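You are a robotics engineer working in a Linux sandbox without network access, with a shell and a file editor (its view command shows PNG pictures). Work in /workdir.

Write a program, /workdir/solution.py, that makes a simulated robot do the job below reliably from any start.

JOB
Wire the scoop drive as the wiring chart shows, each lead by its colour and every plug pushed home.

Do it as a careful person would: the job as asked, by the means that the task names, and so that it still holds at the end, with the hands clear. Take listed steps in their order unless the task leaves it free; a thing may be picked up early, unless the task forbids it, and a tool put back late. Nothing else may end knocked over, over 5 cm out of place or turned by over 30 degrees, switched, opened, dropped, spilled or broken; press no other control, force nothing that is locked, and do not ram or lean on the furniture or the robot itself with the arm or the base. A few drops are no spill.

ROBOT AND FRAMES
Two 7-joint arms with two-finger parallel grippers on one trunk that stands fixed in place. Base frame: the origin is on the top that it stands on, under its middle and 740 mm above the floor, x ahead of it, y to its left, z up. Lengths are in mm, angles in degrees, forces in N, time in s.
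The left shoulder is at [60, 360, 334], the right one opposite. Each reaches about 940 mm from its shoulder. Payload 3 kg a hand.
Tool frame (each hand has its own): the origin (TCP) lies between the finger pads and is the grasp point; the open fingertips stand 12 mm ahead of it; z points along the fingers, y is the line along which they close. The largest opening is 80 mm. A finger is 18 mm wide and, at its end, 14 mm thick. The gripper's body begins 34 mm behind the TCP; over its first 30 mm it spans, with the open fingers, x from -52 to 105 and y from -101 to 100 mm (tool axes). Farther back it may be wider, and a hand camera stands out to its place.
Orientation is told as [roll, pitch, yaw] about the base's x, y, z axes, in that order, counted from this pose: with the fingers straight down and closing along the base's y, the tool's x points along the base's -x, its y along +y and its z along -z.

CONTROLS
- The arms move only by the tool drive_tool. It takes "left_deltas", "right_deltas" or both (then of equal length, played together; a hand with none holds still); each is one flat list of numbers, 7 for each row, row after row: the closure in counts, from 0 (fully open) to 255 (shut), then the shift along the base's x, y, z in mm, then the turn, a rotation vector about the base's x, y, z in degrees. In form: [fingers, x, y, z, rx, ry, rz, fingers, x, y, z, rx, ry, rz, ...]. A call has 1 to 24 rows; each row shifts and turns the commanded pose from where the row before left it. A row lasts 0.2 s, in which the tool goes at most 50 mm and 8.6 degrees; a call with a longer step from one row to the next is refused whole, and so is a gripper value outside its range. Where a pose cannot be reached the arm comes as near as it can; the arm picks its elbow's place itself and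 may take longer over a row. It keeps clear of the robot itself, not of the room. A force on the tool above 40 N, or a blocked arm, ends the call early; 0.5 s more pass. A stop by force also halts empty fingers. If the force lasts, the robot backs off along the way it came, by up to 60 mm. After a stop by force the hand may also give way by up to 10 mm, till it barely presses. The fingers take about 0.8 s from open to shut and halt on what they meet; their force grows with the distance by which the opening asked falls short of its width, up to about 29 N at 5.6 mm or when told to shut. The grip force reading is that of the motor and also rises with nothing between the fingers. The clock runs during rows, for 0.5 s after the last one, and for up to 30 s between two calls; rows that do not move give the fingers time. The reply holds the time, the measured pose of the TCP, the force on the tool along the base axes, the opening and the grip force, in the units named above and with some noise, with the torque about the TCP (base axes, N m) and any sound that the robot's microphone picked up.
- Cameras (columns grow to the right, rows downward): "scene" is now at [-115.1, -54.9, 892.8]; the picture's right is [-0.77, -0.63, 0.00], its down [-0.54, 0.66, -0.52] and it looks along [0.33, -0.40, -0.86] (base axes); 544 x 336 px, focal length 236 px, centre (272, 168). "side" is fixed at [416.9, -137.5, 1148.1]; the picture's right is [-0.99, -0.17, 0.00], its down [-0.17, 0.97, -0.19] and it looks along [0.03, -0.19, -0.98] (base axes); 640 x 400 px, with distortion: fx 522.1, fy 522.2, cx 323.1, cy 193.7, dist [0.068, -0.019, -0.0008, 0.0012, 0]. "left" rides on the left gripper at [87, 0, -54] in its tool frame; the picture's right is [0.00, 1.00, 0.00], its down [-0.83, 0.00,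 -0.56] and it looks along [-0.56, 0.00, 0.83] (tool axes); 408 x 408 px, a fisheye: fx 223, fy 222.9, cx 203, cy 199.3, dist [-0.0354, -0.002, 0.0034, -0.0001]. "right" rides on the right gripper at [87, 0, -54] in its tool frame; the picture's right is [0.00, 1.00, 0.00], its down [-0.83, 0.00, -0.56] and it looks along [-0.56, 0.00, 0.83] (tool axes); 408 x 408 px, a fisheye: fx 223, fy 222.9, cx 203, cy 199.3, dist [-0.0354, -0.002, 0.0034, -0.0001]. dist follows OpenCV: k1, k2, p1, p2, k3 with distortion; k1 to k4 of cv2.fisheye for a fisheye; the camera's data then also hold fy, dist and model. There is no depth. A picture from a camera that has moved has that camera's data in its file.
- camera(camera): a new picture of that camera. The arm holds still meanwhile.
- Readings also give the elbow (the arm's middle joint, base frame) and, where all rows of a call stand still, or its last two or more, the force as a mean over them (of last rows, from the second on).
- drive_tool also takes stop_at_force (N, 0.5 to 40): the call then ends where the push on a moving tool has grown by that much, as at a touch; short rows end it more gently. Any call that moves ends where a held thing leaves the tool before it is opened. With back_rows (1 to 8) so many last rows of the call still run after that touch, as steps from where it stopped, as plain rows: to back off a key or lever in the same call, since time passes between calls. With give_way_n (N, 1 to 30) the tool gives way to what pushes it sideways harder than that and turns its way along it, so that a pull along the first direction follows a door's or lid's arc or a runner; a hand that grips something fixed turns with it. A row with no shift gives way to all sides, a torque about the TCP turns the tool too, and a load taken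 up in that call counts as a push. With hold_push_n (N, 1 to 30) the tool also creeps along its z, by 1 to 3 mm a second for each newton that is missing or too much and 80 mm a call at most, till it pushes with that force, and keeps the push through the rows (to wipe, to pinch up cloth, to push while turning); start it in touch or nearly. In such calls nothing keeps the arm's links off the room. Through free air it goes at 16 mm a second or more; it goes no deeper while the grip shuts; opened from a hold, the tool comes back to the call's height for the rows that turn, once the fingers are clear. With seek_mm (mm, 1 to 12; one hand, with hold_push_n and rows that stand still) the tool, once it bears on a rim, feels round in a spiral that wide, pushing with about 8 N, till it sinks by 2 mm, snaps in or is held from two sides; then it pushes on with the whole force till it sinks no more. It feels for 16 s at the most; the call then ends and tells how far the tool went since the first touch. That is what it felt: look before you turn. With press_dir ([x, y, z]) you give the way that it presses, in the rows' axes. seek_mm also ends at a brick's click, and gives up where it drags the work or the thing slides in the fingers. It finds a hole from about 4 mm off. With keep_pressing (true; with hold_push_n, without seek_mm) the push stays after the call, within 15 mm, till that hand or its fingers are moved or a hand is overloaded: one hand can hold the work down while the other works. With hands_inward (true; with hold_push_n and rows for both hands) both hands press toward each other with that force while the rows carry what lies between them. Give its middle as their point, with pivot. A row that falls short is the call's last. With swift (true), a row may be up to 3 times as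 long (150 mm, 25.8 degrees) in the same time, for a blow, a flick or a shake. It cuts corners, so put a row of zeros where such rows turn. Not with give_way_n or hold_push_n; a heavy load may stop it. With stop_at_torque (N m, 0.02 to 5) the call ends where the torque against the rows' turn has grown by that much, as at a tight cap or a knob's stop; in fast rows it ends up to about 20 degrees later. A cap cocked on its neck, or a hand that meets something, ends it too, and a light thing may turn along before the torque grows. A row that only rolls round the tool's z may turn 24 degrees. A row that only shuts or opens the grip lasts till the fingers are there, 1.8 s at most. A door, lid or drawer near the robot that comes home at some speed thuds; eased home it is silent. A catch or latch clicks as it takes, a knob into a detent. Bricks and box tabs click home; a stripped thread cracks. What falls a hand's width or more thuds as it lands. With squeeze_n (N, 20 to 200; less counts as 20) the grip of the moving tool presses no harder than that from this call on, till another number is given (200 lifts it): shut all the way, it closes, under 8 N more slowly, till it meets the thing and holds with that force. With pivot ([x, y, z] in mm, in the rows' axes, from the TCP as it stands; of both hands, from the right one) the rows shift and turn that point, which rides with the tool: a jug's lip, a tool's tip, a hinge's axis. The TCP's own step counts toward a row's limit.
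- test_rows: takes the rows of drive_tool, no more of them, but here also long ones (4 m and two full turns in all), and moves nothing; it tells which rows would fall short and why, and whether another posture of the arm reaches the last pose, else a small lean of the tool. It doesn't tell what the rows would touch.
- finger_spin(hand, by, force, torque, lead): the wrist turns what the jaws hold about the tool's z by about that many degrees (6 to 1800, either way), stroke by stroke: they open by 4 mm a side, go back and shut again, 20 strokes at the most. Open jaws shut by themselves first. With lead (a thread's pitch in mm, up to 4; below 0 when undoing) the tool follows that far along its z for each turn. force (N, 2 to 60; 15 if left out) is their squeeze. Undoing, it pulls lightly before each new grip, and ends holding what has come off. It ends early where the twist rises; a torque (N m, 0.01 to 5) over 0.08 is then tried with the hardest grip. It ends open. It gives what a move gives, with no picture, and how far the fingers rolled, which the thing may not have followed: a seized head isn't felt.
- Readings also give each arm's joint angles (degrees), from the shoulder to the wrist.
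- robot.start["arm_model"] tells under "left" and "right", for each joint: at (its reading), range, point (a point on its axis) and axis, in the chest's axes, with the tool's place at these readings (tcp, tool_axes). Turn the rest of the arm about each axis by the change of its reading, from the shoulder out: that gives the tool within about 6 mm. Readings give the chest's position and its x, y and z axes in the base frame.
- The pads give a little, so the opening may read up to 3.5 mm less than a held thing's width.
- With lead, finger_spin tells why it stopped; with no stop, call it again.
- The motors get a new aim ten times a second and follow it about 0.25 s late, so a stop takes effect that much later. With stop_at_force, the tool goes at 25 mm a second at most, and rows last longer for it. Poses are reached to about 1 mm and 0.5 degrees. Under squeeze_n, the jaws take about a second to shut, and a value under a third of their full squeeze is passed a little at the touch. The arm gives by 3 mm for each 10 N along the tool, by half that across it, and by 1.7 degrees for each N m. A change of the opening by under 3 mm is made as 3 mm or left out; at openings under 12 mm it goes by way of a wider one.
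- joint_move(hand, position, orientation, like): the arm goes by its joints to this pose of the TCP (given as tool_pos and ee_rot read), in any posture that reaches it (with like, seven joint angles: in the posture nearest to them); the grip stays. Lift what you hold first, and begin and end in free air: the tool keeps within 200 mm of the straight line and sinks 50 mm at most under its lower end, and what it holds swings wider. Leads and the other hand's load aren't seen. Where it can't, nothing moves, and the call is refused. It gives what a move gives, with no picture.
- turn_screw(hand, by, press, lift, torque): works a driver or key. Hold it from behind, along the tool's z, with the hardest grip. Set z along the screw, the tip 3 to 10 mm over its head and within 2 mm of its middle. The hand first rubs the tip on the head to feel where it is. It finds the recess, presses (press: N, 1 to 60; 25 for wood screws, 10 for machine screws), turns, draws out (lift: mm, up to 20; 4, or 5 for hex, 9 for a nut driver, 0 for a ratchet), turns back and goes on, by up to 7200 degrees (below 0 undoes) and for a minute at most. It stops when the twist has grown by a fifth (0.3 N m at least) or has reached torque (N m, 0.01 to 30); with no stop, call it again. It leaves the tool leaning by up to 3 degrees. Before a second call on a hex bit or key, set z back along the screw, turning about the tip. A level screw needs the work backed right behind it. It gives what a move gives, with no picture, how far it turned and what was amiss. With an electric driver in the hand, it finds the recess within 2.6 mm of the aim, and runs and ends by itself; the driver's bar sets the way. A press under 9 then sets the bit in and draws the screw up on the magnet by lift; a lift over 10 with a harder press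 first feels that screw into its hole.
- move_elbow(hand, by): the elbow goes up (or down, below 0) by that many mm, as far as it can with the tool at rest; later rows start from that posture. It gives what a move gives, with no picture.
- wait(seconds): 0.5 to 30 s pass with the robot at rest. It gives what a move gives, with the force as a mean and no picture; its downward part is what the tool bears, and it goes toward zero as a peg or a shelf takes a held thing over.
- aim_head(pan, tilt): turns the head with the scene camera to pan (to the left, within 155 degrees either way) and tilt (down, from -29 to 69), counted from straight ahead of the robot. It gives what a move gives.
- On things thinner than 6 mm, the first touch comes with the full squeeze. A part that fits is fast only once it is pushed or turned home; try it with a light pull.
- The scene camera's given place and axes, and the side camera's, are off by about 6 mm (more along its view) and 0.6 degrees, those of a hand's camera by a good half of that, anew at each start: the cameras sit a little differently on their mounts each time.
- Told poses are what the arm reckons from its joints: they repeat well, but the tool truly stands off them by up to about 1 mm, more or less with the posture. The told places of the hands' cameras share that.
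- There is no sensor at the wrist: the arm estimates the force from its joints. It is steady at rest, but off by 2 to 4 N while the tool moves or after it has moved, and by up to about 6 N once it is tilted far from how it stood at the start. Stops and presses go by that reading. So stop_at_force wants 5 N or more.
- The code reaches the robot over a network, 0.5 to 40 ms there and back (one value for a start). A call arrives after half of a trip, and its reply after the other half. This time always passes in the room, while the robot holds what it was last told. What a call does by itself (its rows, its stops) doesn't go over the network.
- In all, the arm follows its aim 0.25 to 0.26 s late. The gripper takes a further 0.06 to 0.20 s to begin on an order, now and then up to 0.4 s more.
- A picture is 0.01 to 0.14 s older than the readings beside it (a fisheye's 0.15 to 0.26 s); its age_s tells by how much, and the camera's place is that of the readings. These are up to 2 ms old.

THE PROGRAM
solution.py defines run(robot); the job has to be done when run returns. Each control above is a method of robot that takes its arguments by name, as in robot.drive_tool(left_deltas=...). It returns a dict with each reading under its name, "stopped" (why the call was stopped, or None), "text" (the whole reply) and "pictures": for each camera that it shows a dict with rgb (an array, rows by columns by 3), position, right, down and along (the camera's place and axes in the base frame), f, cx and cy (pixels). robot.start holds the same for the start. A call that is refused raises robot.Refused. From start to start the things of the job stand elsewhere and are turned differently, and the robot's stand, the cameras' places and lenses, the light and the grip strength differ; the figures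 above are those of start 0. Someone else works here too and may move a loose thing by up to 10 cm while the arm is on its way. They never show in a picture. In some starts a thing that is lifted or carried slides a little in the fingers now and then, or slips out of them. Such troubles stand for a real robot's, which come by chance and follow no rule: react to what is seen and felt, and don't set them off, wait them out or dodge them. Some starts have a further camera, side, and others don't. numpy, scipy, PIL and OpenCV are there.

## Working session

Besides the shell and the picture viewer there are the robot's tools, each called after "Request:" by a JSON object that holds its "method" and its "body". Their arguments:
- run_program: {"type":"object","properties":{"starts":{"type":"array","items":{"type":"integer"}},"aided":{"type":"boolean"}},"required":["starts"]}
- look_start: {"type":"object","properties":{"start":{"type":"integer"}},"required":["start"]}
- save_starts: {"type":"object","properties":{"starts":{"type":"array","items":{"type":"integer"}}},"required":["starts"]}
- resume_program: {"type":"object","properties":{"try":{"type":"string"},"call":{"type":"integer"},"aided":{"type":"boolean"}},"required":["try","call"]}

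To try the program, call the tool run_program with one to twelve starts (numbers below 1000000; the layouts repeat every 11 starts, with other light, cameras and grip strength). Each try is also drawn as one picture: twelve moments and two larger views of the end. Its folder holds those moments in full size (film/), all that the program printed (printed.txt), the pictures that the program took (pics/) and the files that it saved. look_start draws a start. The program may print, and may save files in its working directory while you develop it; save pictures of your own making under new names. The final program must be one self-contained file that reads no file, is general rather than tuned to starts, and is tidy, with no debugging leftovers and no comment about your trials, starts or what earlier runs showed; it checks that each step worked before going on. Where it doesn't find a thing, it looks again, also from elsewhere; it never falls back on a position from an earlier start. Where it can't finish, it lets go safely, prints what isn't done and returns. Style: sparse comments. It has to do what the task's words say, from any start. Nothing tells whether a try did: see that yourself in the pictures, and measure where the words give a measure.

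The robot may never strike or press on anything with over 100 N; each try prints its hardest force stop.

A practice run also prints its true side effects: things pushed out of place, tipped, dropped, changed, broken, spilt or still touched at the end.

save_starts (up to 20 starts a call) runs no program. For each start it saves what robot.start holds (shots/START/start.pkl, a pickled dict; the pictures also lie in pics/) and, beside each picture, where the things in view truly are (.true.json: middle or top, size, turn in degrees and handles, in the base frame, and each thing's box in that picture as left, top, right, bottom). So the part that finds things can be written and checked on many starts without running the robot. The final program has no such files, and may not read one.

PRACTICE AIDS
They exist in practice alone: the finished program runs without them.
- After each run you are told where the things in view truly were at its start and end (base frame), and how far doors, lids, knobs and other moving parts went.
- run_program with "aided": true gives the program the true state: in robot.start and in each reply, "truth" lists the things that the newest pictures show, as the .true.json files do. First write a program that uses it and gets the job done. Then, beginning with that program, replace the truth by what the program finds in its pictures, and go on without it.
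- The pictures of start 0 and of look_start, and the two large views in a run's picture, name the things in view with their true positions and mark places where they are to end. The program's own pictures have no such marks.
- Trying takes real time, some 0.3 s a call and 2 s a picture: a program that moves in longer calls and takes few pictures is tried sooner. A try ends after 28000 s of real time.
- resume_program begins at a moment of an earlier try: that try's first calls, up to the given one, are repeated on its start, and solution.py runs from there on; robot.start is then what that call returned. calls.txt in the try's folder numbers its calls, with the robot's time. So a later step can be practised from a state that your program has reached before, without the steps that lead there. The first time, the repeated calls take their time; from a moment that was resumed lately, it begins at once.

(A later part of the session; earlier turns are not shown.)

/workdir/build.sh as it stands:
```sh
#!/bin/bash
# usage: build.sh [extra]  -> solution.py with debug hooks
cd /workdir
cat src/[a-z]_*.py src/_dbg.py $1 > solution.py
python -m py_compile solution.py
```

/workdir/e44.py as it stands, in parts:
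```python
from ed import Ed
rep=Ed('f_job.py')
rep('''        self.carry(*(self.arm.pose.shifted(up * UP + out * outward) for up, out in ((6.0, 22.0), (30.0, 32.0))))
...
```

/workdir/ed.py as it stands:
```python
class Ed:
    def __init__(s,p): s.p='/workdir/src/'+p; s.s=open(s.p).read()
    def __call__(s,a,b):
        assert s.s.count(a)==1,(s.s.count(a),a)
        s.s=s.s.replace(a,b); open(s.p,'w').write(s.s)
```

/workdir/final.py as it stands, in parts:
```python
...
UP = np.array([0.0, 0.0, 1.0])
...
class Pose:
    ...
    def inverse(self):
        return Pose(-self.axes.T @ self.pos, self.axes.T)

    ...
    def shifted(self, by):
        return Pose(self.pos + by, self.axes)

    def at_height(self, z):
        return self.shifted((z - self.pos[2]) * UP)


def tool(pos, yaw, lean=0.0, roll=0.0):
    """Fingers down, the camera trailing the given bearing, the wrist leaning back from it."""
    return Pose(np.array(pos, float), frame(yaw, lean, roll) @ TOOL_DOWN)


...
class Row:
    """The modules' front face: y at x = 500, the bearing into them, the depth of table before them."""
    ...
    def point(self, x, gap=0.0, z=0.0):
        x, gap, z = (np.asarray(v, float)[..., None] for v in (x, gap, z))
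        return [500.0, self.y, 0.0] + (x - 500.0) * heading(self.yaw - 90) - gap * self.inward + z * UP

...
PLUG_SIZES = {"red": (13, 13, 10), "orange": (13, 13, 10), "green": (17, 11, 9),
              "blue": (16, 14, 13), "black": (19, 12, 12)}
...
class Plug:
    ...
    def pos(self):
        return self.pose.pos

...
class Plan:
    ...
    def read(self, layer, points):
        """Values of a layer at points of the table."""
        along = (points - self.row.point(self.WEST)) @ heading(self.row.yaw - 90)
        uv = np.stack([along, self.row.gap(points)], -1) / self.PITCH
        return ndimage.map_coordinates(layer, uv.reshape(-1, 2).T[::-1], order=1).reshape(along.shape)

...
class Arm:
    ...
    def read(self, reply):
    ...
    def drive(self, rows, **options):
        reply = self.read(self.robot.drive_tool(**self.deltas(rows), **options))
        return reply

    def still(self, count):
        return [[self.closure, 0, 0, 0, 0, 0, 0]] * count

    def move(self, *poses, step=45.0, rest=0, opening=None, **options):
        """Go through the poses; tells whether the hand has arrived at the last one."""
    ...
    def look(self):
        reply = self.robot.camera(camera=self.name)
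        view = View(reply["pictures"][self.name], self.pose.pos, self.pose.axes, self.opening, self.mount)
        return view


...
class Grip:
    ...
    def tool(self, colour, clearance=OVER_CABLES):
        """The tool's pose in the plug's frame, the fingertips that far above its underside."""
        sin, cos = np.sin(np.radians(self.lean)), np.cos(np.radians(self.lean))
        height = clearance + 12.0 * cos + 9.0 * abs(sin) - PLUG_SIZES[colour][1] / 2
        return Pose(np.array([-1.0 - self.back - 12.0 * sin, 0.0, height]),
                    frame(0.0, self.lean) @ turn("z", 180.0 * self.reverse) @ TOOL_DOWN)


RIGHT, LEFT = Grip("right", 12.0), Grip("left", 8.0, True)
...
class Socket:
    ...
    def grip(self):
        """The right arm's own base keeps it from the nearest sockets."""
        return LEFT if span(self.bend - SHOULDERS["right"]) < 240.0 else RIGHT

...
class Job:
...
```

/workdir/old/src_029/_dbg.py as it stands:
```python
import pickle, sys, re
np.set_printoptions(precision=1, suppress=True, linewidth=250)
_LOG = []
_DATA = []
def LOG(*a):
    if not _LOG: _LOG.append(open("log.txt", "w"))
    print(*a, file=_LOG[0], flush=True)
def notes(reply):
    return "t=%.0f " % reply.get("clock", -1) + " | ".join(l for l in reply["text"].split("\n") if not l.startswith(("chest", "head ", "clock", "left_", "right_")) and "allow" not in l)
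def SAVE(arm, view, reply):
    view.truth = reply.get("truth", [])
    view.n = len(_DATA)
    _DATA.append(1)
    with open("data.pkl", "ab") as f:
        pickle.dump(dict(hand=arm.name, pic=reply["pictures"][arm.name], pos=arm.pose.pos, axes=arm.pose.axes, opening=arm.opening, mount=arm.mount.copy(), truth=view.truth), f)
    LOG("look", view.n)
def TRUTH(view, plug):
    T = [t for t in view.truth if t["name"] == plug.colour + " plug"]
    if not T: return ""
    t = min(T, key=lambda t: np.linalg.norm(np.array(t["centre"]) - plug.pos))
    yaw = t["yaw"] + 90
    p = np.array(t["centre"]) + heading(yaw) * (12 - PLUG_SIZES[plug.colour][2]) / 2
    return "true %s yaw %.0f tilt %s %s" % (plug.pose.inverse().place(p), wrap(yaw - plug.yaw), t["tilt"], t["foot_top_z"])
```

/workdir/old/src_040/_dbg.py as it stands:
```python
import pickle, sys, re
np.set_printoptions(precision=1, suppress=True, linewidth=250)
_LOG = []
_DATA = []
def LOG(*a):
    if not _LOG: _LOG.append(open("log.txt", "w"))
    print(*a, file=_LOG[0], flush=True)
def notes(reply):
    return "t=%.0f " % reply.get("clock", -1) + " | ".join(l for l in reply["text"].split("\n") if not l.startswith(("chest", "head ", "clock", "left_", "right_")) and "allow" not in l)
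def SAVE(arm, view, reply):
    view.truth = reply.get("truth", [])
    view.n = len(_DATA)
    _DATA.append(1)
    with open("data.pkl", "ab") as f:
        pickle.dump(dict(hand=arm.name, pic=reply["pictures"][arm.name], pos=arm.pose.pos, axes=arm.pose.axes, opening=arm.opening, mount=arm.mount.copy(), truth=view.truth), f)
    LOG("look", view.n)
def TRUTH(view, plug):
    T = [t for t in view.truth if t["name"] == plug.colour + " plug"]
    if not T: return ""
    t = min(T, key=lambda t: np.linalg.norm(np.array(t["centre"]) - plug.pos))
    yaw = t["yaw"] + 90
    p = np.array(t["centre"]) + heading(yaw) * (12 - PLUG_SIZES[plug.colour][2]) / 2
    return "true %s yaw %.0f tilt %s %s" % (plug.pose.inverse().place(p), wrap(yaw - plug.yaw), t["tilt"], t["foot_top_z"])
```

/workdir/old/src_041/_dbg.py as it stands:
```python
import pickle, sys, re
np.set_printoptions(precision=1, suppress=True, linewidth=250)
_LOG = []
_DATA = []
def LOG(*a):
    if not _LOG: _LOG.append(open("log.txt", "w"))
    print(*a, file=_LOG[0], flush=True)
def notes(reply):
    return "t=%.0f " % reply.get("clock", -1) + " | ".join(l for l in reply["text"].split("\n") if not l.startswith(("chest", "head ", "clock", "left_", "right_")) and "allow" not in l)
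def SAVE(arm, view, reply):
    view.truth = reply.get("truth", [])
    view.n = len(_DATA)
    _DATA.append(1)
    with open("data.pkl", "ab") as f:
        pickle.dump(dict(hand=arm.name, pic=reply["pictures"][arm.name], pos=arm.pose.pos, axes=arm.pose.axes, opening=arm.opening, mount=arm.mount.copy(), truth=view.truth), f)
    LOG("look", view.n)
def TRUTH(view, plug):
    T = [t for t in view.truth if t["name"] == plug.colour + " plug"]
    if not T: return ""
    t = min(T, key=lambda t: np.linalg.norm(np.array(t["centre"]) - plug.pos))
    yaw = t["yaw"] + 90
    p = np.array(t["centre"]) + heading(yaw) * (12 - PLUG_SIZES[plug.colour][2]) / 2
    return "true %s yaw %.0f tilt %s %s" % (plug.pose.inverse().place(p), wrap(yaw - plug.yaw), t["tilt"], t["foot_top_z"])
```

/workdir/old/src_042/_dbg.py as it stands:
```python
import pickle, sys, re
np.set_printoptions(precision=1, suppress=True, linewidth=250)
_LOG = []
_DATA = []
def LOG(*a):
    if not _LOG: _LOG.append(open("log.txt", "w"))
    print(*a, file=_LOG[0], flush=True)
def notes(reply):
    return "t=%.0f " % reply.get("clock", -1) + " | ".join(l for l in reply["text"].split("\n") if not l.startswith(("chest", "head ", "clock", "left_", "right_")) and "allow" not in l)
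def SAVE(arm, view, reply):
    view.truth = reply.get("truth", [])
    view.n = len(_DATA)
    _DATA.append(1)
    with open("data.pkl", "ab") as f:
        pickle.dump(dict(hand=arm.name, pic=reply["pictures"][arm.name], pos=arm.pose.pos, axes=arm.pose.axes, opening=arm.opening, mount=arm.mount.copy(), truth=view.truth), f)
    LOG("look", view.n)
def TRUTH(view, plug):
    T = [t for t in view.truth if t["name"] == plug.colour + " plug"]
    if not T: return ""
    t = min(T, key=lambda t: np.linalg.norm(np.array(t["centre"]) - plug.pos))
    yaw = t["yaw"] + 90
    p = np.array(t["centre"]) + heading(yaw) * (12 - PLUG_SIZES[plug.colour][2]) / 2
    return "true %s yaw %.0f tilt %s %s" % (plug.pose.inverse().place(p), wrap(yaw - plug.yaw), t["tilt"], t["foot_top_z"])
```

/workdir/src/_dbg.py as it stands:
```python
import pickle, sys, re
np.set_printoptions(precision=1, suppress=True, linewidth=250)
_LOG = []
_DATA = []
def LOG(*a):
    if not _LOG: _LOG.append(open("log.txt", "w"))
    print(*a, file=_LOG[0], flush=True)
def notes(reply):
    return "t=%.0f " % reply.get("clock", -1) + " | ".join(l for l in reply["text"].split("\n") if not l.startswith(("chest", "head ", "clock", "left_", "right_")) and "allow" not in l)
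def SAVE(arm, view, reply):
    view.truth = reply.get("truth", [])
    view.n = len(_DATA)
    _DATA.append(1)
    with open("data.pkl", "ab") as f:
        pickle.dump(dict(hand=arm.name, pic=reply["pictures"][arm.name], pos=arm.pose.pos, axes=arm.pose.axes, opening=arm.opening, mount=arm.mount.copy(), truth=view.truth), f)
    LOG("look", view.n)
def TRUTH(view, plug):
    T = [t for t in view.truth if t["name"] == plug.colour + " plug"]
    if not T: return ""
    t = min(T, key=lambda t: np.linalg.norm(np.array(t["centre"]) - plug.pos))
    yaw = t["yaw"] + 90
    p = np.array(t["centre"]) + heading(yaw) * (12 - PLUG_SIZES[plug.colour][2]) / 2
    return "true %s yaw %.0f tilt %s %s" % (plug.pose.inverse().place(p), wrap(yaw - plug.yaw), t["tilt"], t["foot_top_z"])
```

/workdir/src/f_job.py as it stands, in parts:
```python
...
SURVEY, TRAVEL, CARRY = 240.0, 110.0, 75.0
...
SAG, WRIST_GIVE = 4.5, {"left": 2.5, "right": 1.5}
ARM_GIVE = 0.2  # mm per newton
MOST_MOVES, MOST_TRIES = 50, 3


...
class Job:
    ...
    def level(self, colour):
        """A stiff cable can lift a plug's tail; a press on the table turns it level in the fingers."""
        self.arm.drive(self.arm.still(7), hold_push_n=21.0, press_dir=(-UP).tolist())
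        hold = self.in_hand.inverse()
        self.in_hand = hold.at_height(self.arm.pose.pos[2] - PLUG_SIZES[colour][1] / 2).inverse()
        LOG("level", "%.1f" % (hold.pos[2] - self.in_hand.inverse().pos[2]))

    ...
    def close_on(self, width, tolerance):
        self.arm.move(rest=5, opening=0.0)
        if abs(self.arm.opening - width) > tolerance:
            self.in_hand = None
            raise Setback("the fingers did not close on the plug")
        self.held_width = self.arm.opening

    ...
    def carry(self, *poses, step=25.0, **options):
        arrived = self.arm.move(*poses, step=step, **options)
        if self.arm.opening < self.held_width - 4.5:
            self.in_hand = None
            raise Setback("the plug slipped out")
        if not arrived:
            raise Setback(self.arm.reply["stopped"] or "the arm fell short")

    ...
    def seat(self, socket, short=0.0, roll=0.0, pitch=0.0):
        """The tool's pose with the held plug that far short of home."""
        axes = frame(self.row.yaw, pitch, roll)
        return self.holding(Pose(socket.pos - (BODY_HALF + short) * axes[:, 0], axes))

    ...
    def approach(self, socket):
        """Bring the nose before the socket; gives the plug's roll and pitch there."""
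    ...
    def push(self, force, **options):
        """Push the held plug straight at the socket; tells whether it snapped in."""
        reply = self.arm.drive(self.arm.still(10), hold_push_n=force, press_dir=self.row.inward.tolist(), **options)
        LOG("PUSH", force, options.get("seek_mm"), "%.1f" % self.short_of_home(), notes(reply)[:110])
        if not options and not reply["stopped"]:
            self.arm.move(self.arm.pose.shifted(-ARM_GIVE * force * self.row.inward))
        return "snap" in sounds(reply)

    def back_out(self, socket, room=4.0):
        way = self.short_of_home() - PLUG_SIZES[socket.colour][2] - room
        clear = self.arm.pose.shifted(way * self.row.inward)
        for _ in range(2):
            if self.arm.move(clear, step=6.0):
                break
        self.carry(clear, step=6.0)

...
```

```bash
cd /workdir; grep -v "^look" runs/045_start156/log.txt | sed "s/'press_dir': \[[^]]*\]//; s/'pivot': \[[^]]*\]//" | cut -c1-250
```

```text
T start [([352.0, -393.0, 7.0], -85.0, 90, [0.0, 13.0])]
TRY 20 7
left 1 {} [ 140.5 -226.5   41.4] [-20.1, 7.8, -93.0] 12.2 [0.8, -0.9, 1.8] [ 55.  43.  25. 106.   1.  47. -16.] None t=162 
left 10 {'hold_push_n': 26.0, , 'seek_mm': 4} [ 143.9 -222.1   44.5] [-19.9, 5.5, -91.5] 12.2 [-0.5, -1.3, 0.2] [ 53.  41.  26. 110.   2.  43. -17.] stopped in row 10 (left hand): it sank and bears again, or is held from two sides; the commanded pose
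PUSH 26.0 4 8.6 t=169 the left tool went since the first touch: [2.9, 4.0, 2.1] | stopped in row 10 (left hand): it sank and b
T pushed [([352.0, -394.0, 7.0], -87.0, 90, [0.0, 13.0])]
left 14 {'hold_push_n': 26.0, , } [ 143.6 -221.5   42.3] [-19.7, 11.0, -91.1] 12.2 [-0.3, -25.8, -8.2] [ 56.  43.  24. 105.   0.  50. -14.] None t=172 
ROCK 7 7.2 t=172 
T rocked [([352.0, -394.0, 7.0], -87.0, 90, [0.0, 13.0])]
left 2 {} [ 143.5 -221.6   41.9] [-20.0, 12.0, -91.6] 12.2 [0.3, -7.8, -1.6] [ 56.  43.  24. 104.   0.  52. -14.] None t=173 
left 2 {} [ 143.7 -221.8   41.6] [-20.1, 12.3, -91.7] 12.2 [-0.3, -3.6, 0.5] [ 56.  43.  24. 104.   0.  53. -14.] None t=174 left hand out of reach, approached as far as the arm can: row 2 (row 2: the arm would meet the robot's body; short by 3.0 mm 
left 2 {} [ 143.7 -221.8   41.6] [-20.1, 12.3, -91.7] 12.2 [-0.2, -3.6, 0.5] [ 56.  43.  24. 104.   0.  53. -14.] None t=175 left hand out of reach, approached as far as the arm can: row 1 (row 1: the arm would meet the robot's body; short by 3.0 mm 
```

```bash
cd /workdir; sed -n 72,80p runs/043_start156/calls.txt; cat > x12.py <<'E'
ROW=(-199.32662220068732,89.81302443543669);XS=137.9;Z=32.9;LEVEL=2.0
def truth(arm, tag):
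    T = arm.look().truth + arm.robot.camera(camera="scene").get("truth", [])
    LOG("T", tag, {str((t["centre"], t["yaw"], t["tilt"], t["foot_top_z"])) for t in T if t["name"] == "red plug" and t["centre"][0] < 400})
def run(robot):
    job = Job(robot)
    job.arm = arm = job.left
    job.row = row = Row(*ROW, 298.0)
    arm.closure = 255.0 * (1 - 21 / 80)
    truth(arm, "start")
    home = arm.pose
    for force, squeeze in [(21, 200), (30, 200), (21, 20), (30, 20)]:
        arm.move(home)
        arm.move(rest=7, opening=0.0, squeeze_n=squeeze)
        LOG("grip", arm.reply["left_grasp_force"])
        truth(arm, "closed")
        arm.drive(arm.still(7), hold_push_n=force, press_dir=(-UP).tolist())
        truth(arm, "pressed")
        arm.move(home.shifted(30 * UP))
        truth(arm, "lifted")
        arm.move(home)
        arm.move(rest=5, opening=21.0)
        truth(arm, "opened")
E
./build.sh x12.py
```

```text
72 143.2 s drive_tool
73 144.9 s joint_move
74 144.9 s camera
75 146.1 s drive_tool
76 147.5 s drive_tool
77 149.4 s drive_tool
78 151.3 s drive_tool
79 152.7 s drive_tool
80 153.8 s drive_tool
```

Request:
{"method": "resume_program", "body": {"try": "043_start156", "call": 76, "aided": true}}

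```text
start 156: the program ran to its end; ended at 184 s after 58 calls; force stops 0; side effects: none; picture: runs/046_start156/film.png
truly, at the start (base frame, mm): red lead middle [285.0, -449.0, 4.0]; red plug middle [129.0, -461.0, 7.0], turned 92.0 degrees; red plug middle [443.0, -456.0, 7.0], turned -94.0 degrees; orange lead middle [300.0, -263.0, 3.0]; orange plug middle [144.0, -273.0, 7.0], turned 94.0 degrees; orange plug middle [456.0, -250.0, 7.0], turned -85.0 degrees; black lead middle [672.0, -296.0, 7.0]; black plug middle [493.0, -269.0, 6.0], turned 72.0 degrees; black plug middle [849.0, -274.0, 7.0], turned -76.0 degrees; green lead middle [578.0, -329.0, 5.0]; green plug middle [395.0, -336.0, 6.0], turned 86.0 degrees; green plug middle [762.0, -310.0, 6.0], turned -87.0 degrees; blue lead middle [532.0, -448.0, 3.0]; blue plug middle [305.0, -464.0, 7.0], turned 93.0 degrees; blue plug middle [760.0, -438.0, 7.0], turned -86.0 degrees; wiring chart middle [490.0, -16.0, 140.0], turned 0.0 degrees
truly, at the end (base frame, mm): red lead middle [468.0, -350.0, 8.0]; red plug middle [312.0, -342.0, 8.0], turned 83.0 degrees; red plug middle [624.0, -367.0, 7.0], turned -93.0 degrees; orange lead middle [300.0, -263.0, 3.0]; orange plug middle [144.0, -273.0, 7.0], turned 94.0 degrees; orange plug middle [456.0, -250.0, 7.0], turned -85.0 degrees; black lead middle [672.0, -296.0, 7.0]; black plug middle [493.0, -269.0, 6.0], turned 72.0 degrees; black plug middle [849.0, -274.0, 7.0], turned -76.0 degrees; green lead middle [578.0, -329.0, 5.0]; green plug middle [394.0, -336.0, 6.0], turned 86.0 degrees; green plug middle [762.0, -310.0, 6.0], turned -87.0 degrees; blue lead middle [531.0, -450.0, 3.0]; blue plug middle [304.0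, -464.0, 7.0], turned 92.0 degrees; blue plug middle [760.0, -438.0, 7.0], turned -87.0 degrees; wiring chart middle [490.0, -16.0, 140.0], turned 0.0 degrees
```

```bash
cd /workdir; grep -v "^look" runs/046_start156/log.txt | sed "s/'press_dir': \[[^]]*\]//; s/'pivot': \[[^]]*\]//" | cut -c1-170
```

```text
T start {'([312.0, -343.0, 8.0], 84.0, 83, [-1.0, 18.0])'}
left 1 {} [ 315.  -341.9   16.1] [0.1, 8.0, -6.0] 21.5 [0.2, -1.0, 1.7] [67. 64.  2. 64.  6. 56. 58.] None t=148 
left 7 {'squeeze_n': 200} [ 315.  -341.9   16. ] [0.1, 8.0, -6.0] 12.2 [0.2, -1.1, 1.6] [67. 64.  2. 64.  6. 56. 58.] None t=151 
grip 43.8
T closed {'([313.0, -342.0, 8.0], 84.0, 83, [-1.0, 17.0])'}
left 7 {'hold_push_n': 21, } [ 316.  -344.1   15.6] [-0.3, 8.3, -6.1] 12.2 [-1.2, 3.9, 20.7] [67. 64.  2. 64.  7. 56. 58.] None t=153 
T pressed {'([313.0, -344.0, 8.0], 84.0, 84, [-1.0, 17.0])'}
left 1 {} [ 313.8 -339.6   33.3] [0.5, 7.6, -5.9] 12.2 [-0.5, -0.6, -0.7] [68. 61.  2. 67.  6. 56. 59.] None t=154 
T lifted {'([312.0, -339.0, 25.0], 84.0, 83, [16.0, 35.0])', '([311.0, -339.0, 25.0], 84.0, 83, [16.0, 35.0])'}
left 1 {} [ 314.9 -342.2   17.1] [0.0, 8.2, -5.9] 12.2 [-0.1, -0.3, 1.4] [67. 64.  2. 64.  6. 56. 58.] None t=155 
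left 5 {} [ 314.9 -342.3   16.8] [0.0, 8.2, -5.9] 21.1 [0.0, 0.0, 1.4] [67. 64.  2. 64.  6. 56. 58.] None t=156 
T opened {'([312.0, -342.0, 8.0], 85.0, 82, [-1.0, 18.0])'}
left 1 {} [ 314.8 -342.2   15.6] [0.0, 8.2, -5.9] 21.1 [-0.2, -0.4, 1.9] [67. 64.  2. 64.  6. 56. 58.] None t=157 
left 7 {'squeeze_n': 200} [ 315.2 -341.3   15.9] [0.5, 8.1, -5.9] 12.2 [-0.2, -0.8, 2.4] [67. 64.  2. 64.  6. 56. 59.] None t=159 
grip 44.1
T closed {'([312.0, -341.0, 8.0], 84.0, 82, [-1.0, 18.0])'}
left 7 {'hold_push_n': 30, } [ 316.7 -344.4   13.7] [0.1, 8.5, -6.1] 12.2 [-3.0, 9.3, 30.0] [67. 65.  2. 62.  6. 57. 58.] None t=161 
T pressed {'([313.0, -344.0, 7.0], 84.0, 87, [-1.0, 15.0])'}
left 1 {} [ 312.9 -339.2   30.3] [0.3, 7.6, -6.0] 12.2 [0.4, -1.7, -0.1] [68. 61.  2. 67.  6. 56. 59.] None t=162 
T lifted {'([310.0, -339.0, 24.0], 84.0, 86, [15.0, 32.0])'}
left 1 {} [ 315.3 -341.9   16.6] [-0.1, 7.8, -6.1] 12.2 [-0.9, -0.7, 1.0] [67. 63.  2. 65.  6. 55. 59.] None t=163 
left 5 {} [ 315.3 -341.5   16.2] [-0.1, 7.9, -6.0] 21.1 [-0.9, -0.9, 0.6] [67. 63.  2. 65.  6. 55. 58.] None t=165 
T opened {'([312.0, -341.0, 8.0], 84.0, 83, [-1.0, 18.0])'}
left 1 {} [ 314.7 -342.3   16.2] [-0.1, 7.9, -6.1] 21.1 [-0.4, -0.6, 0.3] [67. 64.  2. 65.  6. 55. 59.] None t=166 
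left 7 {'squeeze_n': 20} [ 314.7 -342.6   15.8] [0.4, 7.6, -6.0] 12.6 [0.0, -0.6, 0.4] [68. 64.  2. 64.  6. 56. 59.] None t=168 
grip 18.9
T closed {'([312.0, -342.0, 9.0], 84.0, 84, [0.0, 18.0])'}
left 7 {'hold_push_n': 21, } [ 315.5 -344.    13.7] [0.0, 7.8, -5.6] 12.6 [-3.1, 7.9, 22.2] [67. 64.  2. 64.  6. 56. 59.] None t=170 
T pressed {'([313.0, -343.0, 7.0], 84.0, 86, [-1.0, 15.0])'}
left 1 {} [ 313.7 -340.4   34.2] [0.3, 8.3, -6.1] 12.6 [0.3, 0.0, -0.2] [67. 61.  2. 66.  6. 57. 59.] None t=171 
T lifted {'([311.0, -340.0, 28.0], 84.0, 87, [20.0, 36.0])'}
left 1 {} [ 315.4 -342.    16.8] [0.0, 7.8, -6.1] 12.6 [-0.8, 0.0, 0.9] [67. 64.  2. 65.  6. 56. 59.] None t=172 
left 5 {} [ 315.4 -341.6   15.5] [0.1, 7.8, -6.1] 20.4 [-0.7, -0.4, 1.2] [67. 64.  2. 65.  6. 56. 59.] None t=174 
T opened {'([313.0, -341.0, 8.0], 84.0, 83, [-1.0, 18.0])'}
left 1 {} [ 314.8 -342.4   16.6] [0.1, 7.8, -6.1] 20.4 [-0.2, -0.5, 0.6] [67. 64.  2. 64.  6. 56. 59.] None t=174 
left 7 {'squeeze_n': 20} [ 314.8 -342.4   16.4] [0.1, 7.8, -6.1] 12.6 [-0.2, -0.5, 0.6] [67. 64.  2. 64.  6. 56. 59.] None t=177 
grip 14.6
T closed {'([313.0, -342.0, 8.0], 84.0, 83, [-1.0, 18.0])'}
left 7 {'hold_push_n': 30, } [ 316.1 -343.5   13.6] [0.0, 7.7, -6.0] 12.6 [-5.5, 12.0, 29.7] [67. 64.  2. 64.  6. 56. 59.] None t=179 
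T pressed {'([314.0, -343.0, 6.0], 84.0, 90, [0.0, 13.0])'}
left 1 {} [ 313.5 -340.5   29.6] [0.2, 8.2, -6.0] 12.6 [-0.3, -0.8, -0.1] [67. 62.  2. 66.  6. 56. 59.] None t=180 
T lifted {'([311.0, -340.0, 22.0], 84.0, 90, [16.0, 29.0])'}
left 1 {} [ 314.6 -341.9   16. ] [0.2, 8.1, -5.9] 12.6 [-1.1, -1.6, 0.2] [67. 64.  2. 64.  6. 56. 59.] None t=182 
left 5 {} [ 314.6 -341.9   16. ] [0.2, 8.1, -5.9] 20.4 [-0.9, -1.6, 0.2] [67. 64.  2. 64.  6. 56. 59.] None t=184 
T opened {'([312.0, -342.0, 8.0], 83.0, 83, [-1.0, 17.0])'}
```

```bash
cd /workdir; mkdir -p old/src_043; cp src/*.py old/src_043/; python - <<'E'
from ed import Ed
rep=Ed('f_job.py')
rep('''        """A stiff cable can lift a plug's tail; a press on the table turns it level in the fingers."""
        self.arm.drive(self.arm.still(7), hold_push_n=21.0, press_dir=(-UP).tolist())
        hold = self.in_hand.inverse()
        self.in_hand = hold.at_height(self.arm.pose.pos[2] - PLUG_SIZES[colour][1] / 2).inverse()
''','''        """A stiff cable can lift a plug's tail; a press on the table turns it level in a soft grip."""
        self.arm.drive(self.arm.still(9), hold_push_n=29.0, press_dir=(-UP).tolist(), squeeze_n=SOFT_GRIP)
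        hold = self.in_hand.inverse()
        self.in_hand = hold.at_height(self.arm.pose.pos[2] - PLUG_SIZES[colour][1] / 2).inverse()
        self.arm.move(rest=2, squeeze_n=FULL_GRIP)
''')
rep('''ARM_GIVE = 0.2  # mm per newton
''','''ARM_GIVE = 0.2  # mm per newton
SOFT_GRIP, FULL_GRIP = 20.0, 200.0
''')
E
cat > x12.py <<'E'
ROW=(-199.32662220068732,89.81302443543669);XS=137.9;Z=32.9
def truth(arm, tag):
    T = arm.look().truth + arm.robot.camera(camera="scene").get("truth", [])
    LOG("T", tag, arm.reply["left_grasp_force"], {str((t["centre"], t["yaw"], t["tilt"], t["foot_top_z"])) for t in T if t["name"] == "red plug" and t["centre"][0] < 330})
def run(robot):
    job = Job(robot)
    job.arm = arm = job.left
    job.row = row = Row(*ROW, 298.0)
    s = Socket("red", row.point(XS, 0.0, Z), row.point(XS, 120.0, Z))
    job.close_on(12.0, 1.5)
    job.in_hand = LEFT.tool("red").inverse()
    truth(arm, "closed")
    job.level("red")
    truth(arm, "levelled")
    arm.move(arm.pose.shifted(20 * UP))
    truth(arm, "lifted")
    job.carry(arm.pose.at_height(CARRY))
    angles = job.approach(s)
    truth(arm, "near")
    for dx, dz in [(0, 0), (-2, 0), (2, 0), (0, 2), (0, -2), (0, 0)]:
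        LOG("TRY", dx, dz)
        arm.move(job.seat(s, 13.0, *angles).shifted(np.array([dx, 0, dz])), step=12.0)
        job.push(26.0, seek_mm=4)
        truth(arm, "pushed")
        job.back_out(s)
E
./build.sh x12.py; for r in runs/04[0-3]_*; do grep -h "^left.*seek_mm" $r/log.txt | grep snap | sed "s/'press_dir': \[[^]]*\]//" | awk -F'[][]' '{print $2, "|", $4}'; done | awk '$1<195{print $3}' | sort -n | tr '\n' ' '
```

```text
41.4 41.6 42.6 43.4 43.7 44.1 44.1 44.2 44.2 44.4 44.5 44.6 44.7 44.8 44.8 44.9 44.9 44.9 44.9 45.1 45.2 45.2 45.3 45.3 45.4 45.4 45.4 45.5 45.5 45.5 45.6 45.6 45.6 45.6 45.7 45.7 45.8 46.4 46.4 46.6 
```

Request:
{"method": "resume_program", "body": {"try": "043_start156", "call": 76, "aided": true}}

```text
start 156: the program ran to its end; ended at 199 s after 56 calls; force stops 0; side effects: wd red lead a is still touched; picture: runs/047_start156/film.png
truly, at the start (base frame, mm): red lead middle [285.0, -449.0, 4.0]; red plug middle [129.0, -461.0, 7.0], turned 92.0 degrees; red plug middle [443.0, -456.0, 7.0], turned -94.0 degrees; orange lead middle [300.0, -263.0, 3.0]; orange plug middle [144.0, -273.0, 7.0], turned 94.0 degrees; orange plug middle [456.0, -250.0, 7.0], turned -85.0 degrees; black lead middle [672.0, -296.0, 7.0]; black plug middle [493.0, -269.0, 6.0], turned 72.0 degrees; black plug middle [849.0, -274.0, 7.0], turned -76.0 degrees; green lead middle [578.0, -329.0, 5.0]; green plug middle [395.0, -336.0, 6.0], turned 86.0 degrees; green plug middle [762.0, -310.0, 6.0], turned -87.0 degrees; blue lead middle [532.0, -448.0, 3.0]; blue plug middle [305.0, -464.0, 7.0], turned 93.0 degrees; blue plug middle [760.0, -438.0, 7.0], turned -86.0 degrees; wiring chart middle [490.0, -16.0, 140.0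], turned 0.0 degrees
truly, at the end (base frame, mm): red lead middle [218.0, -345.0, 15.0]; red plug middle [355.0, -406.0, 7.0], turned -97.0 degrees; orange lead middle [300.0, -263.0, 3.0]; orange plug middle [456.0, -250.0, 7.0], turned -85.0 degrees; black lead middle [672.0, -296.0, 7.0]; black plug middle [493.0, -269.0, 6.0], turned 72.0 degrees; black plug middle [849.0, -274.0, 7.0], turned -76.0 degrees; green lead middle [578.0, -329.0, 5.0]; green plug middle [394.0, -336.0, 6.0], turned 86.0 degrees; green plug middle [762.0, -310.0, 6.0], turned -87.0 degrees; blue lead middle [531.0, -450.0, 3.0]; blue plug middle [304.0, -464.0, 7.0], turned 92.0 degrees; blue plug middle [760.0, -438.0, 7.0], turned -87.0 degrees; stapler arm middle [9.0, 110.0, 41.0], turned to -0.0 degrees (shut 0.0, open 9.0); stapler middle [10.0, 110.0, 16.0], turned 160.0 degrees; wiring chart middle [490.0, -16.0, 140.0], turned 0.0 degrees
truly, parts that move: stapler arm turns from 0 (shut) to 9 (open) degrees: -0 at the start, -0 to -0 on the way, -0 at the end
```

```bash
cd /workdir; grep -v "^look\|^test" runs/047_start156/log.txt | sed "s/'press_dir': \[[^]]*\]//; s/'pivot': \[[^]]*\]//" | cut -c1-170
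```

```text
left 5 {} [ 314.9 -341.9   15.8] [0.1, 8.0, -6.0] 12.2 [0.2, -1.1, 1.7] [67. 64.  2. 64.  6. 56. 58.] None t=150 
T closed 44.2 {'([313.0, -341.0, 8.0], 84.0, 83, [-1.0, 17.0])'}
left 9 {'hold_push_n': 29.0, , 'squeeze_n': 20.0} [ 316.3 -343.3   13.5] [0.0, 8.1, -5.5] 12.6 [-3.8, 13.5, 29.3] [67. 64.  2. 64.  7. 56. 59.] None t=152 
left 2 {'squeeze_n': 200.0} [ 316.4 -343.5   13.5] [0.0, 8.0, -5.7] 12.2 [-4.1, 10.2, 28.2] [67. 64.  2. 64.  6. 56. 59.] None t=153 
level 4.1
T levelled 44.2 {'([314.0, -343.0, 7.0], 84.0, 88, [0.0, 14.0])'}
left 1 {} [ 314.4 -342.1   18.2] [0.0, 8.0, -5.8] 12.2 [0.1, -0.6, -0.5] [67. 63.  2. 65.  6. 56. 59.] None t=154 
T lifted 44.5 {'([312.0, -341.0, 11.0], 84.0, 88, [4.0, 19.0])'}
left 3 {} [ 314.9 -342.2   75.8] [0.1, 8.0, -5.8] 12.2 [0.4, -0.8, -0.7] [67. 57.  2. 68.  6. 59. 59.] None t=155 
left 22 {} [ 140.2 -228.6   59.5] [-20.0, 7.5, -92.9] 12.2 [0.7, 0.3, 1.3] [ 55.  41.  25. 107.   1.  49. -16.] None t=160 
left 3 {} [ 140.6 -228.2   38.7] [-20.3, 7.3, -92.9] 12.2 [0.5, 0.3, 2.9] [ 55.  43.  25. 106.   1.  47. -17.] None t=161 
ANGLES [20, 0]
T near 43.7 set()
TRY 0 0
left 1 {} [ 140.2 -226.6   39.8] [-20.1, 7.8, -92.9] 12.2 [0.7, -0.5, 1.5] [ 55.  43.  25. 106.   0.  47. -16.] None t=162 
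left 10 {'hold_push_n': 26.0, , 'seek_mm': 4} [ 142.2 -217.3   41.7] [-19.2, 5.7, -92.5] 12.2 [0.5, -1.9, -0.8] [ 54.  41.  25. 110.   1.  43. -17.] stopped in row 10 (le
PUSH 26.0 4 3.7 t=165 the left tool went since the first touch: [0.2, 7.7, 0.6] | heard: snap | stopped in row 10 (left hand):
T pushed 44.3 set()
left 2 {} [ 141.8 -227.1   41. ] [-19.3, 5.7, -92.6] 12.2 [0.7, 1.3, 1.0] [ 55.  42.  25. 108.   0.  44. -17.] None t=166 heard: pop
left 1 {} [ 142.4 -228.5   42.1] [-19.2, 5.7, -92.5] 12.2 [0.3, 1.5, 0.8] [ 55.  42.  25. 108.   0.  44. -17.] None t=167 
TRY -2 0
left 1 {} [ 138.8 -226.9   40.1] [-20.2, 7.6, -93.0] 12.2 [0.8, -0.2, 1.8] [ 55.  43.  25. 106.   0.  47. -16.] None t=168 
left 10 {'hold_push_n': 26.0, , 'seek_mm': 4} [ 142.2 -217.5   41.6] [-19.8, 5.9, -92.7] 12.2 [-0.2, -3.0, 1.3] [ 53.  41.  26. 110.   1.  44. -17.] stopped in row 10 (le
PUSH 26.0 4 3.9 t=172 the left tool went since the first touch: [3.8, 9.3, 1.2] | heard: snap | stopped in row 10 (left hand):
T pushed 44.2 set()
left 2 {} [ 142.  -226.7   41.1] [-19.8, 5.8, -92.8] 12.2 [0.7, 0.9, 0.7] [ 54.  42.  25. 108.   1.  44. -17.] None t=173 heard: pop
left 1 {} [ 142.5 -228.1   42.1] [-19.8, 5.7, -92.7] 12.2 [0.7, 0.6, 0.0] [ 54.  42.  25. 108.   1.  45. -17.] None t=174 
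TRY 2 0
left 1 {} [ 142.1 -227.    39.2] [-20.4, 7.5, -92.8] 12.2 [0.5, -0.3, 1.9] [ 54.  43.  25. 106.   0.  47. -16.] None t=175 
left 10 {'hold_push_n': 26.0, , 'seek_mm': 4} [ 142.5 -217.4   41.8] [-19.9, 5.2, -92.1] 12.2 [-1.1, -3.3, -0.6] [ 53.  41.  26. 111.   1.  42. -17.] stopped in row 10 (l
PUSH 26.0 4 3.9 t=178 the left tool went since the first touch: [0.3, 6.9, 0.7] | heard: snap | stopped in row 10 (left hand):
T pushed 43.6 set()
left 2 {} [ 142.7 -227.3   41.6] [-19.9, 5.1, -92.1] 12.2 [-0.4, 0.1, 0.9] [ 54.  42.  26. 108.   1.  43. -17.] None t=180 heard: pop
left 1 {} [ 142.1 -228.    42.5] [-19.9, 5.1, -92.1] 12.2 [-0.1, -0.1, 0.0] [ 54.  42.  26. 108.   1.  44. -17.] None t=180 
TRY 0 2
left 1 {} [ 139.8 -226.2   40.8] [-20.1, 7.7, -93.1] 12.2 [0.6, -1.1, 0.5] [ 55.  43.  25. 106.   0.  47. -16.] None t=181 
left 10 {'hold_push_n': 26.0, , 'seek_mm': 4} [ 142.3 -217.4   41.8] [-19.3, 5.5, -92.3] 12.2 [-0.4, -3.3, -0.3] [ 53.  41.  26. 111.   1.  43. -17.] stopped in row 10 (l
PUSH 26.0 4 3.8 t=184 the left tool went since the first touch: [0.3, 7.8, 0.5] | heard: snap | stopped in row 10 (left hand):
T pushed 44.1 set()
left 2 {} [ 141.8 -227.5   41.8] [-19.3, 5.4, -92.4] 12.2 [0.0, 1.7, 0.7] [ 54.  42.  25. 108.   0.  44. -16.] None t=185 heard: pop
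left 1 {} [ 141.9 -227.5   42.1] [-19.3, 5.4, -92.4] 12.2 [0.2, 1.8, 0.7] [ 54.  42.  26. 108.   0.  44. -16.] None t=186 
TRY 0 -2
left 1 {} [ 141.1 -226.8   37.5] [-20.4, 7.3, -93.0] 12.2 [0.7, -0.9, 1.5] [ 54.  43.  25. 106.   0.  46. -16.] None t=187 
left 10 {'hold_push_n': 26.0, , 'seek_mm': 4} [ 142.1 -217.4   41.6] [-20.0, 6.4, -92.5] 12.2 [-0.3, -4.5, 1.3] [ 53.  41.  26. 110.   1.  44. -17.] stopped in row 10 (le
PUSH 26.0 4 3.7 t=191 the left tool went since the first touch: [1.1, 9.3, 3.9] | heard: snap | stopped in row 10 (left hand):
T pushed 44.1 set()
left 2 {} [ 142.3 -227.6   40.9] [-20.0, 6.3, -92.6] 12.2 [0.0, 0.7, 0.9] [ 54.  43.  26. 107.   0.  45. -16.] None t=192 heard: pop
left 1 {} [ 142.7 -227.6   42.2] [-20.0, 6.3, -92.5] 12.2 [-0.1, 0.2, 0.4] [ 54.  42.  26. 107.   0.  45. -16.] None t=193 
TRY 0 0
left 1 {} [ 139.5 -227.3   39.5] [-20.0, 7.4, -93.0] 12.2 [1.1, -0.8, 0.8] [ 54.  43.  25. 106.  -0.  47. -16.] None t=194 
left 10 {'hold_push_n': 26.0, , 'seek_mm': 4} [ 142.1 -217.5   42.1] [-19.0, 4.8, -92.3] 12.2 [-0.7, -3.6, -0.5] [ 53.  40.  26. 111.   0.  42. -17.] stopped in row 10 (l
PUSH 26.0 4 4.0 t=197 the left tool went since the first touch: [0.3, 7.3, 0.9] | heard: snap | stopped in row 10 (left hand):
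T pushed 43.8 set()
left 2 {} [ 142.2 -226.8   41.6] [-19.0, 4.7, -92.4] 12.2 [-0.3, 1.4, 0.7] [ 54.  42.  26. 109.  -0.  42. -16.] None t=198 heard: pop
left 1 {} [ 141.8 -227.4   42.6] [-19.0, 4.7, -92.4] 12.2 [0.1, 1.1, 0.2] [ 54.  42.  26. 109.  -0.  43. -16.] None t=199 
```

```bash
cd /workdir; python - <<'E'
import glob,re,numpy as np
R={'left':[], 'right':[]}
for f in glob.glob('runs/04[23]_*/log.txt'):
    L=open(f).read().split('\n')
    for i,l in enumerate(L):
        if l.startswith('level') and L[i+1]=='free':
            g=lambda s:[float(x) for x in re.findall(r'\[([-\d. ]+)\]',s.split('}')[1])[0].split()]
            a,b=g(L[i-1]),g(L[i+2])
            R[L[i-1].split()[0]].append((30-(b[2]-a[2]),b[0]-a[0],b[1]-a[1],a[0],a[2],float(l.split()[1])))
for k,v in R.items():
    v=np.array(v);print(k,len(v),np.percentile(v,[0,10,50,90,100],axis=0).round(1))
E
grep -H "did not close" runs/0[2-4]*/log.txt | sed 's/log.txt:SETBACK the fingers did not close on the plug//' | grep -v start156 | cut -c1-80
```

```text
left 49 [[ 9.900e+00 -1.700e+00  1.200e+00  3.091e+02  1.360e+01 -1.500e+00]
 [ 1.070e+01 -1.400e+00  1.800e+00  3.190e+02  1.600e+01 -2.000e-01]
 [ 1.190e+01 -9.000e-01  2.200e+00  3.442e+02  1.710e+01  5.000e-01]
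 [ 1.390e+01 -3.000e-01  2.900e+00  3.998e+02  1.780e+01  1.600e+00]
 [ 1.490e+01  1.000e-01  4.000e+00  4.637e+02  1.910e+01  4.000e+00]]
right 180 [[ 4.300e+00 -3.400e+00 -9.000e-01  3.031e+02  1.390e+01 -1.600e+00]
 [ 6.700e+00 -2.300e+00 -5.000e-01  4.435e+02  1.530e+01 -1.000e-01]
 [ 8.500e+00 -1.400e+00 -1.000e-01  5.514e+02  1.750e+01  4.000e-01]
 [ 1.270e+01 -7.000e-01  4.000e-01  7.878e+02  1.820e+01  1.200e+00]
 [ 1.560e+01  0.000e+00  8.000e-01  8.708e+02  1.970e+01  2.200e+00]]
runs/024_start5/ [ 416.1 -170.1   41.3] 0.0 [-24.  26.  38. 156. -23.  -1. -57.]
runs/026_start4/ [ 730.4 -167.8   48.2] 0.0 [ 18.  47.  -5.  92.  23.  40. -92.]
runs/027_start18/ [ 481.3 -297.1   21.1] 16.3 [   7.   24.   -0.  140.   18.   3
runs/027_start4/ [ 729.3 -173.2   42.3] 0.0 [-11.  52.  28.  94.  -9.  36. -76.]
runs/029_start100/ [ 542.6 -283.9   19.8] 18.0 [  25.   31.  -15.  129.   22.   
runs/031_start107/ [ 221.3 -273.5   16.8] 0.0 [ 46.  50.  30. 103. -27.  30. -52
runs/031_start107/ [ 220.  -269.9   17.1] 0.0 [ 44.  51.  31. 104. -29.  30. -50
runs/031_start107/ [ 224.3 -266.2   17. ] 0.0 [ 42.  52.  33. 104. -32.  30. -49
runs/031_start107/ [ 224.9 -266.3   16.8] 0.0 [ 51.  52.  30.  96. -44.  50. -36
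runs/032_start107/ [ 229.9 -282.6   13.7] 0.0 [ 47.  52.  28. 101. -26.  30. -47
runs/032_start107/ [ 241.5 -280.4   13.7] 0.0 [ 56.  53.  24.  90. -36.  51. -32
runs/032_start107/ [ 243.9 -280.3   13.8] 16.3 [ 51.  56.  30.  88. -41.  54. -2
runs/034_start112/ [ 536.  -412.7   21.6] 20.5 [  19.   31.  -22.  131.   18.   
runs/041_start133/ [ 299.  -273.2   18.4] 14.0 [  52.   14.  -21.  168.   44.   
runs/043_start154/ [ 565.9 -175.3   40.6] 0.0 [   7.   30.   12.  129.   32.   1
runs/043_start158/ [ 564.9 -175.4   41.2] 0.0 [  10.   29.   10.  129.   35.   2
```

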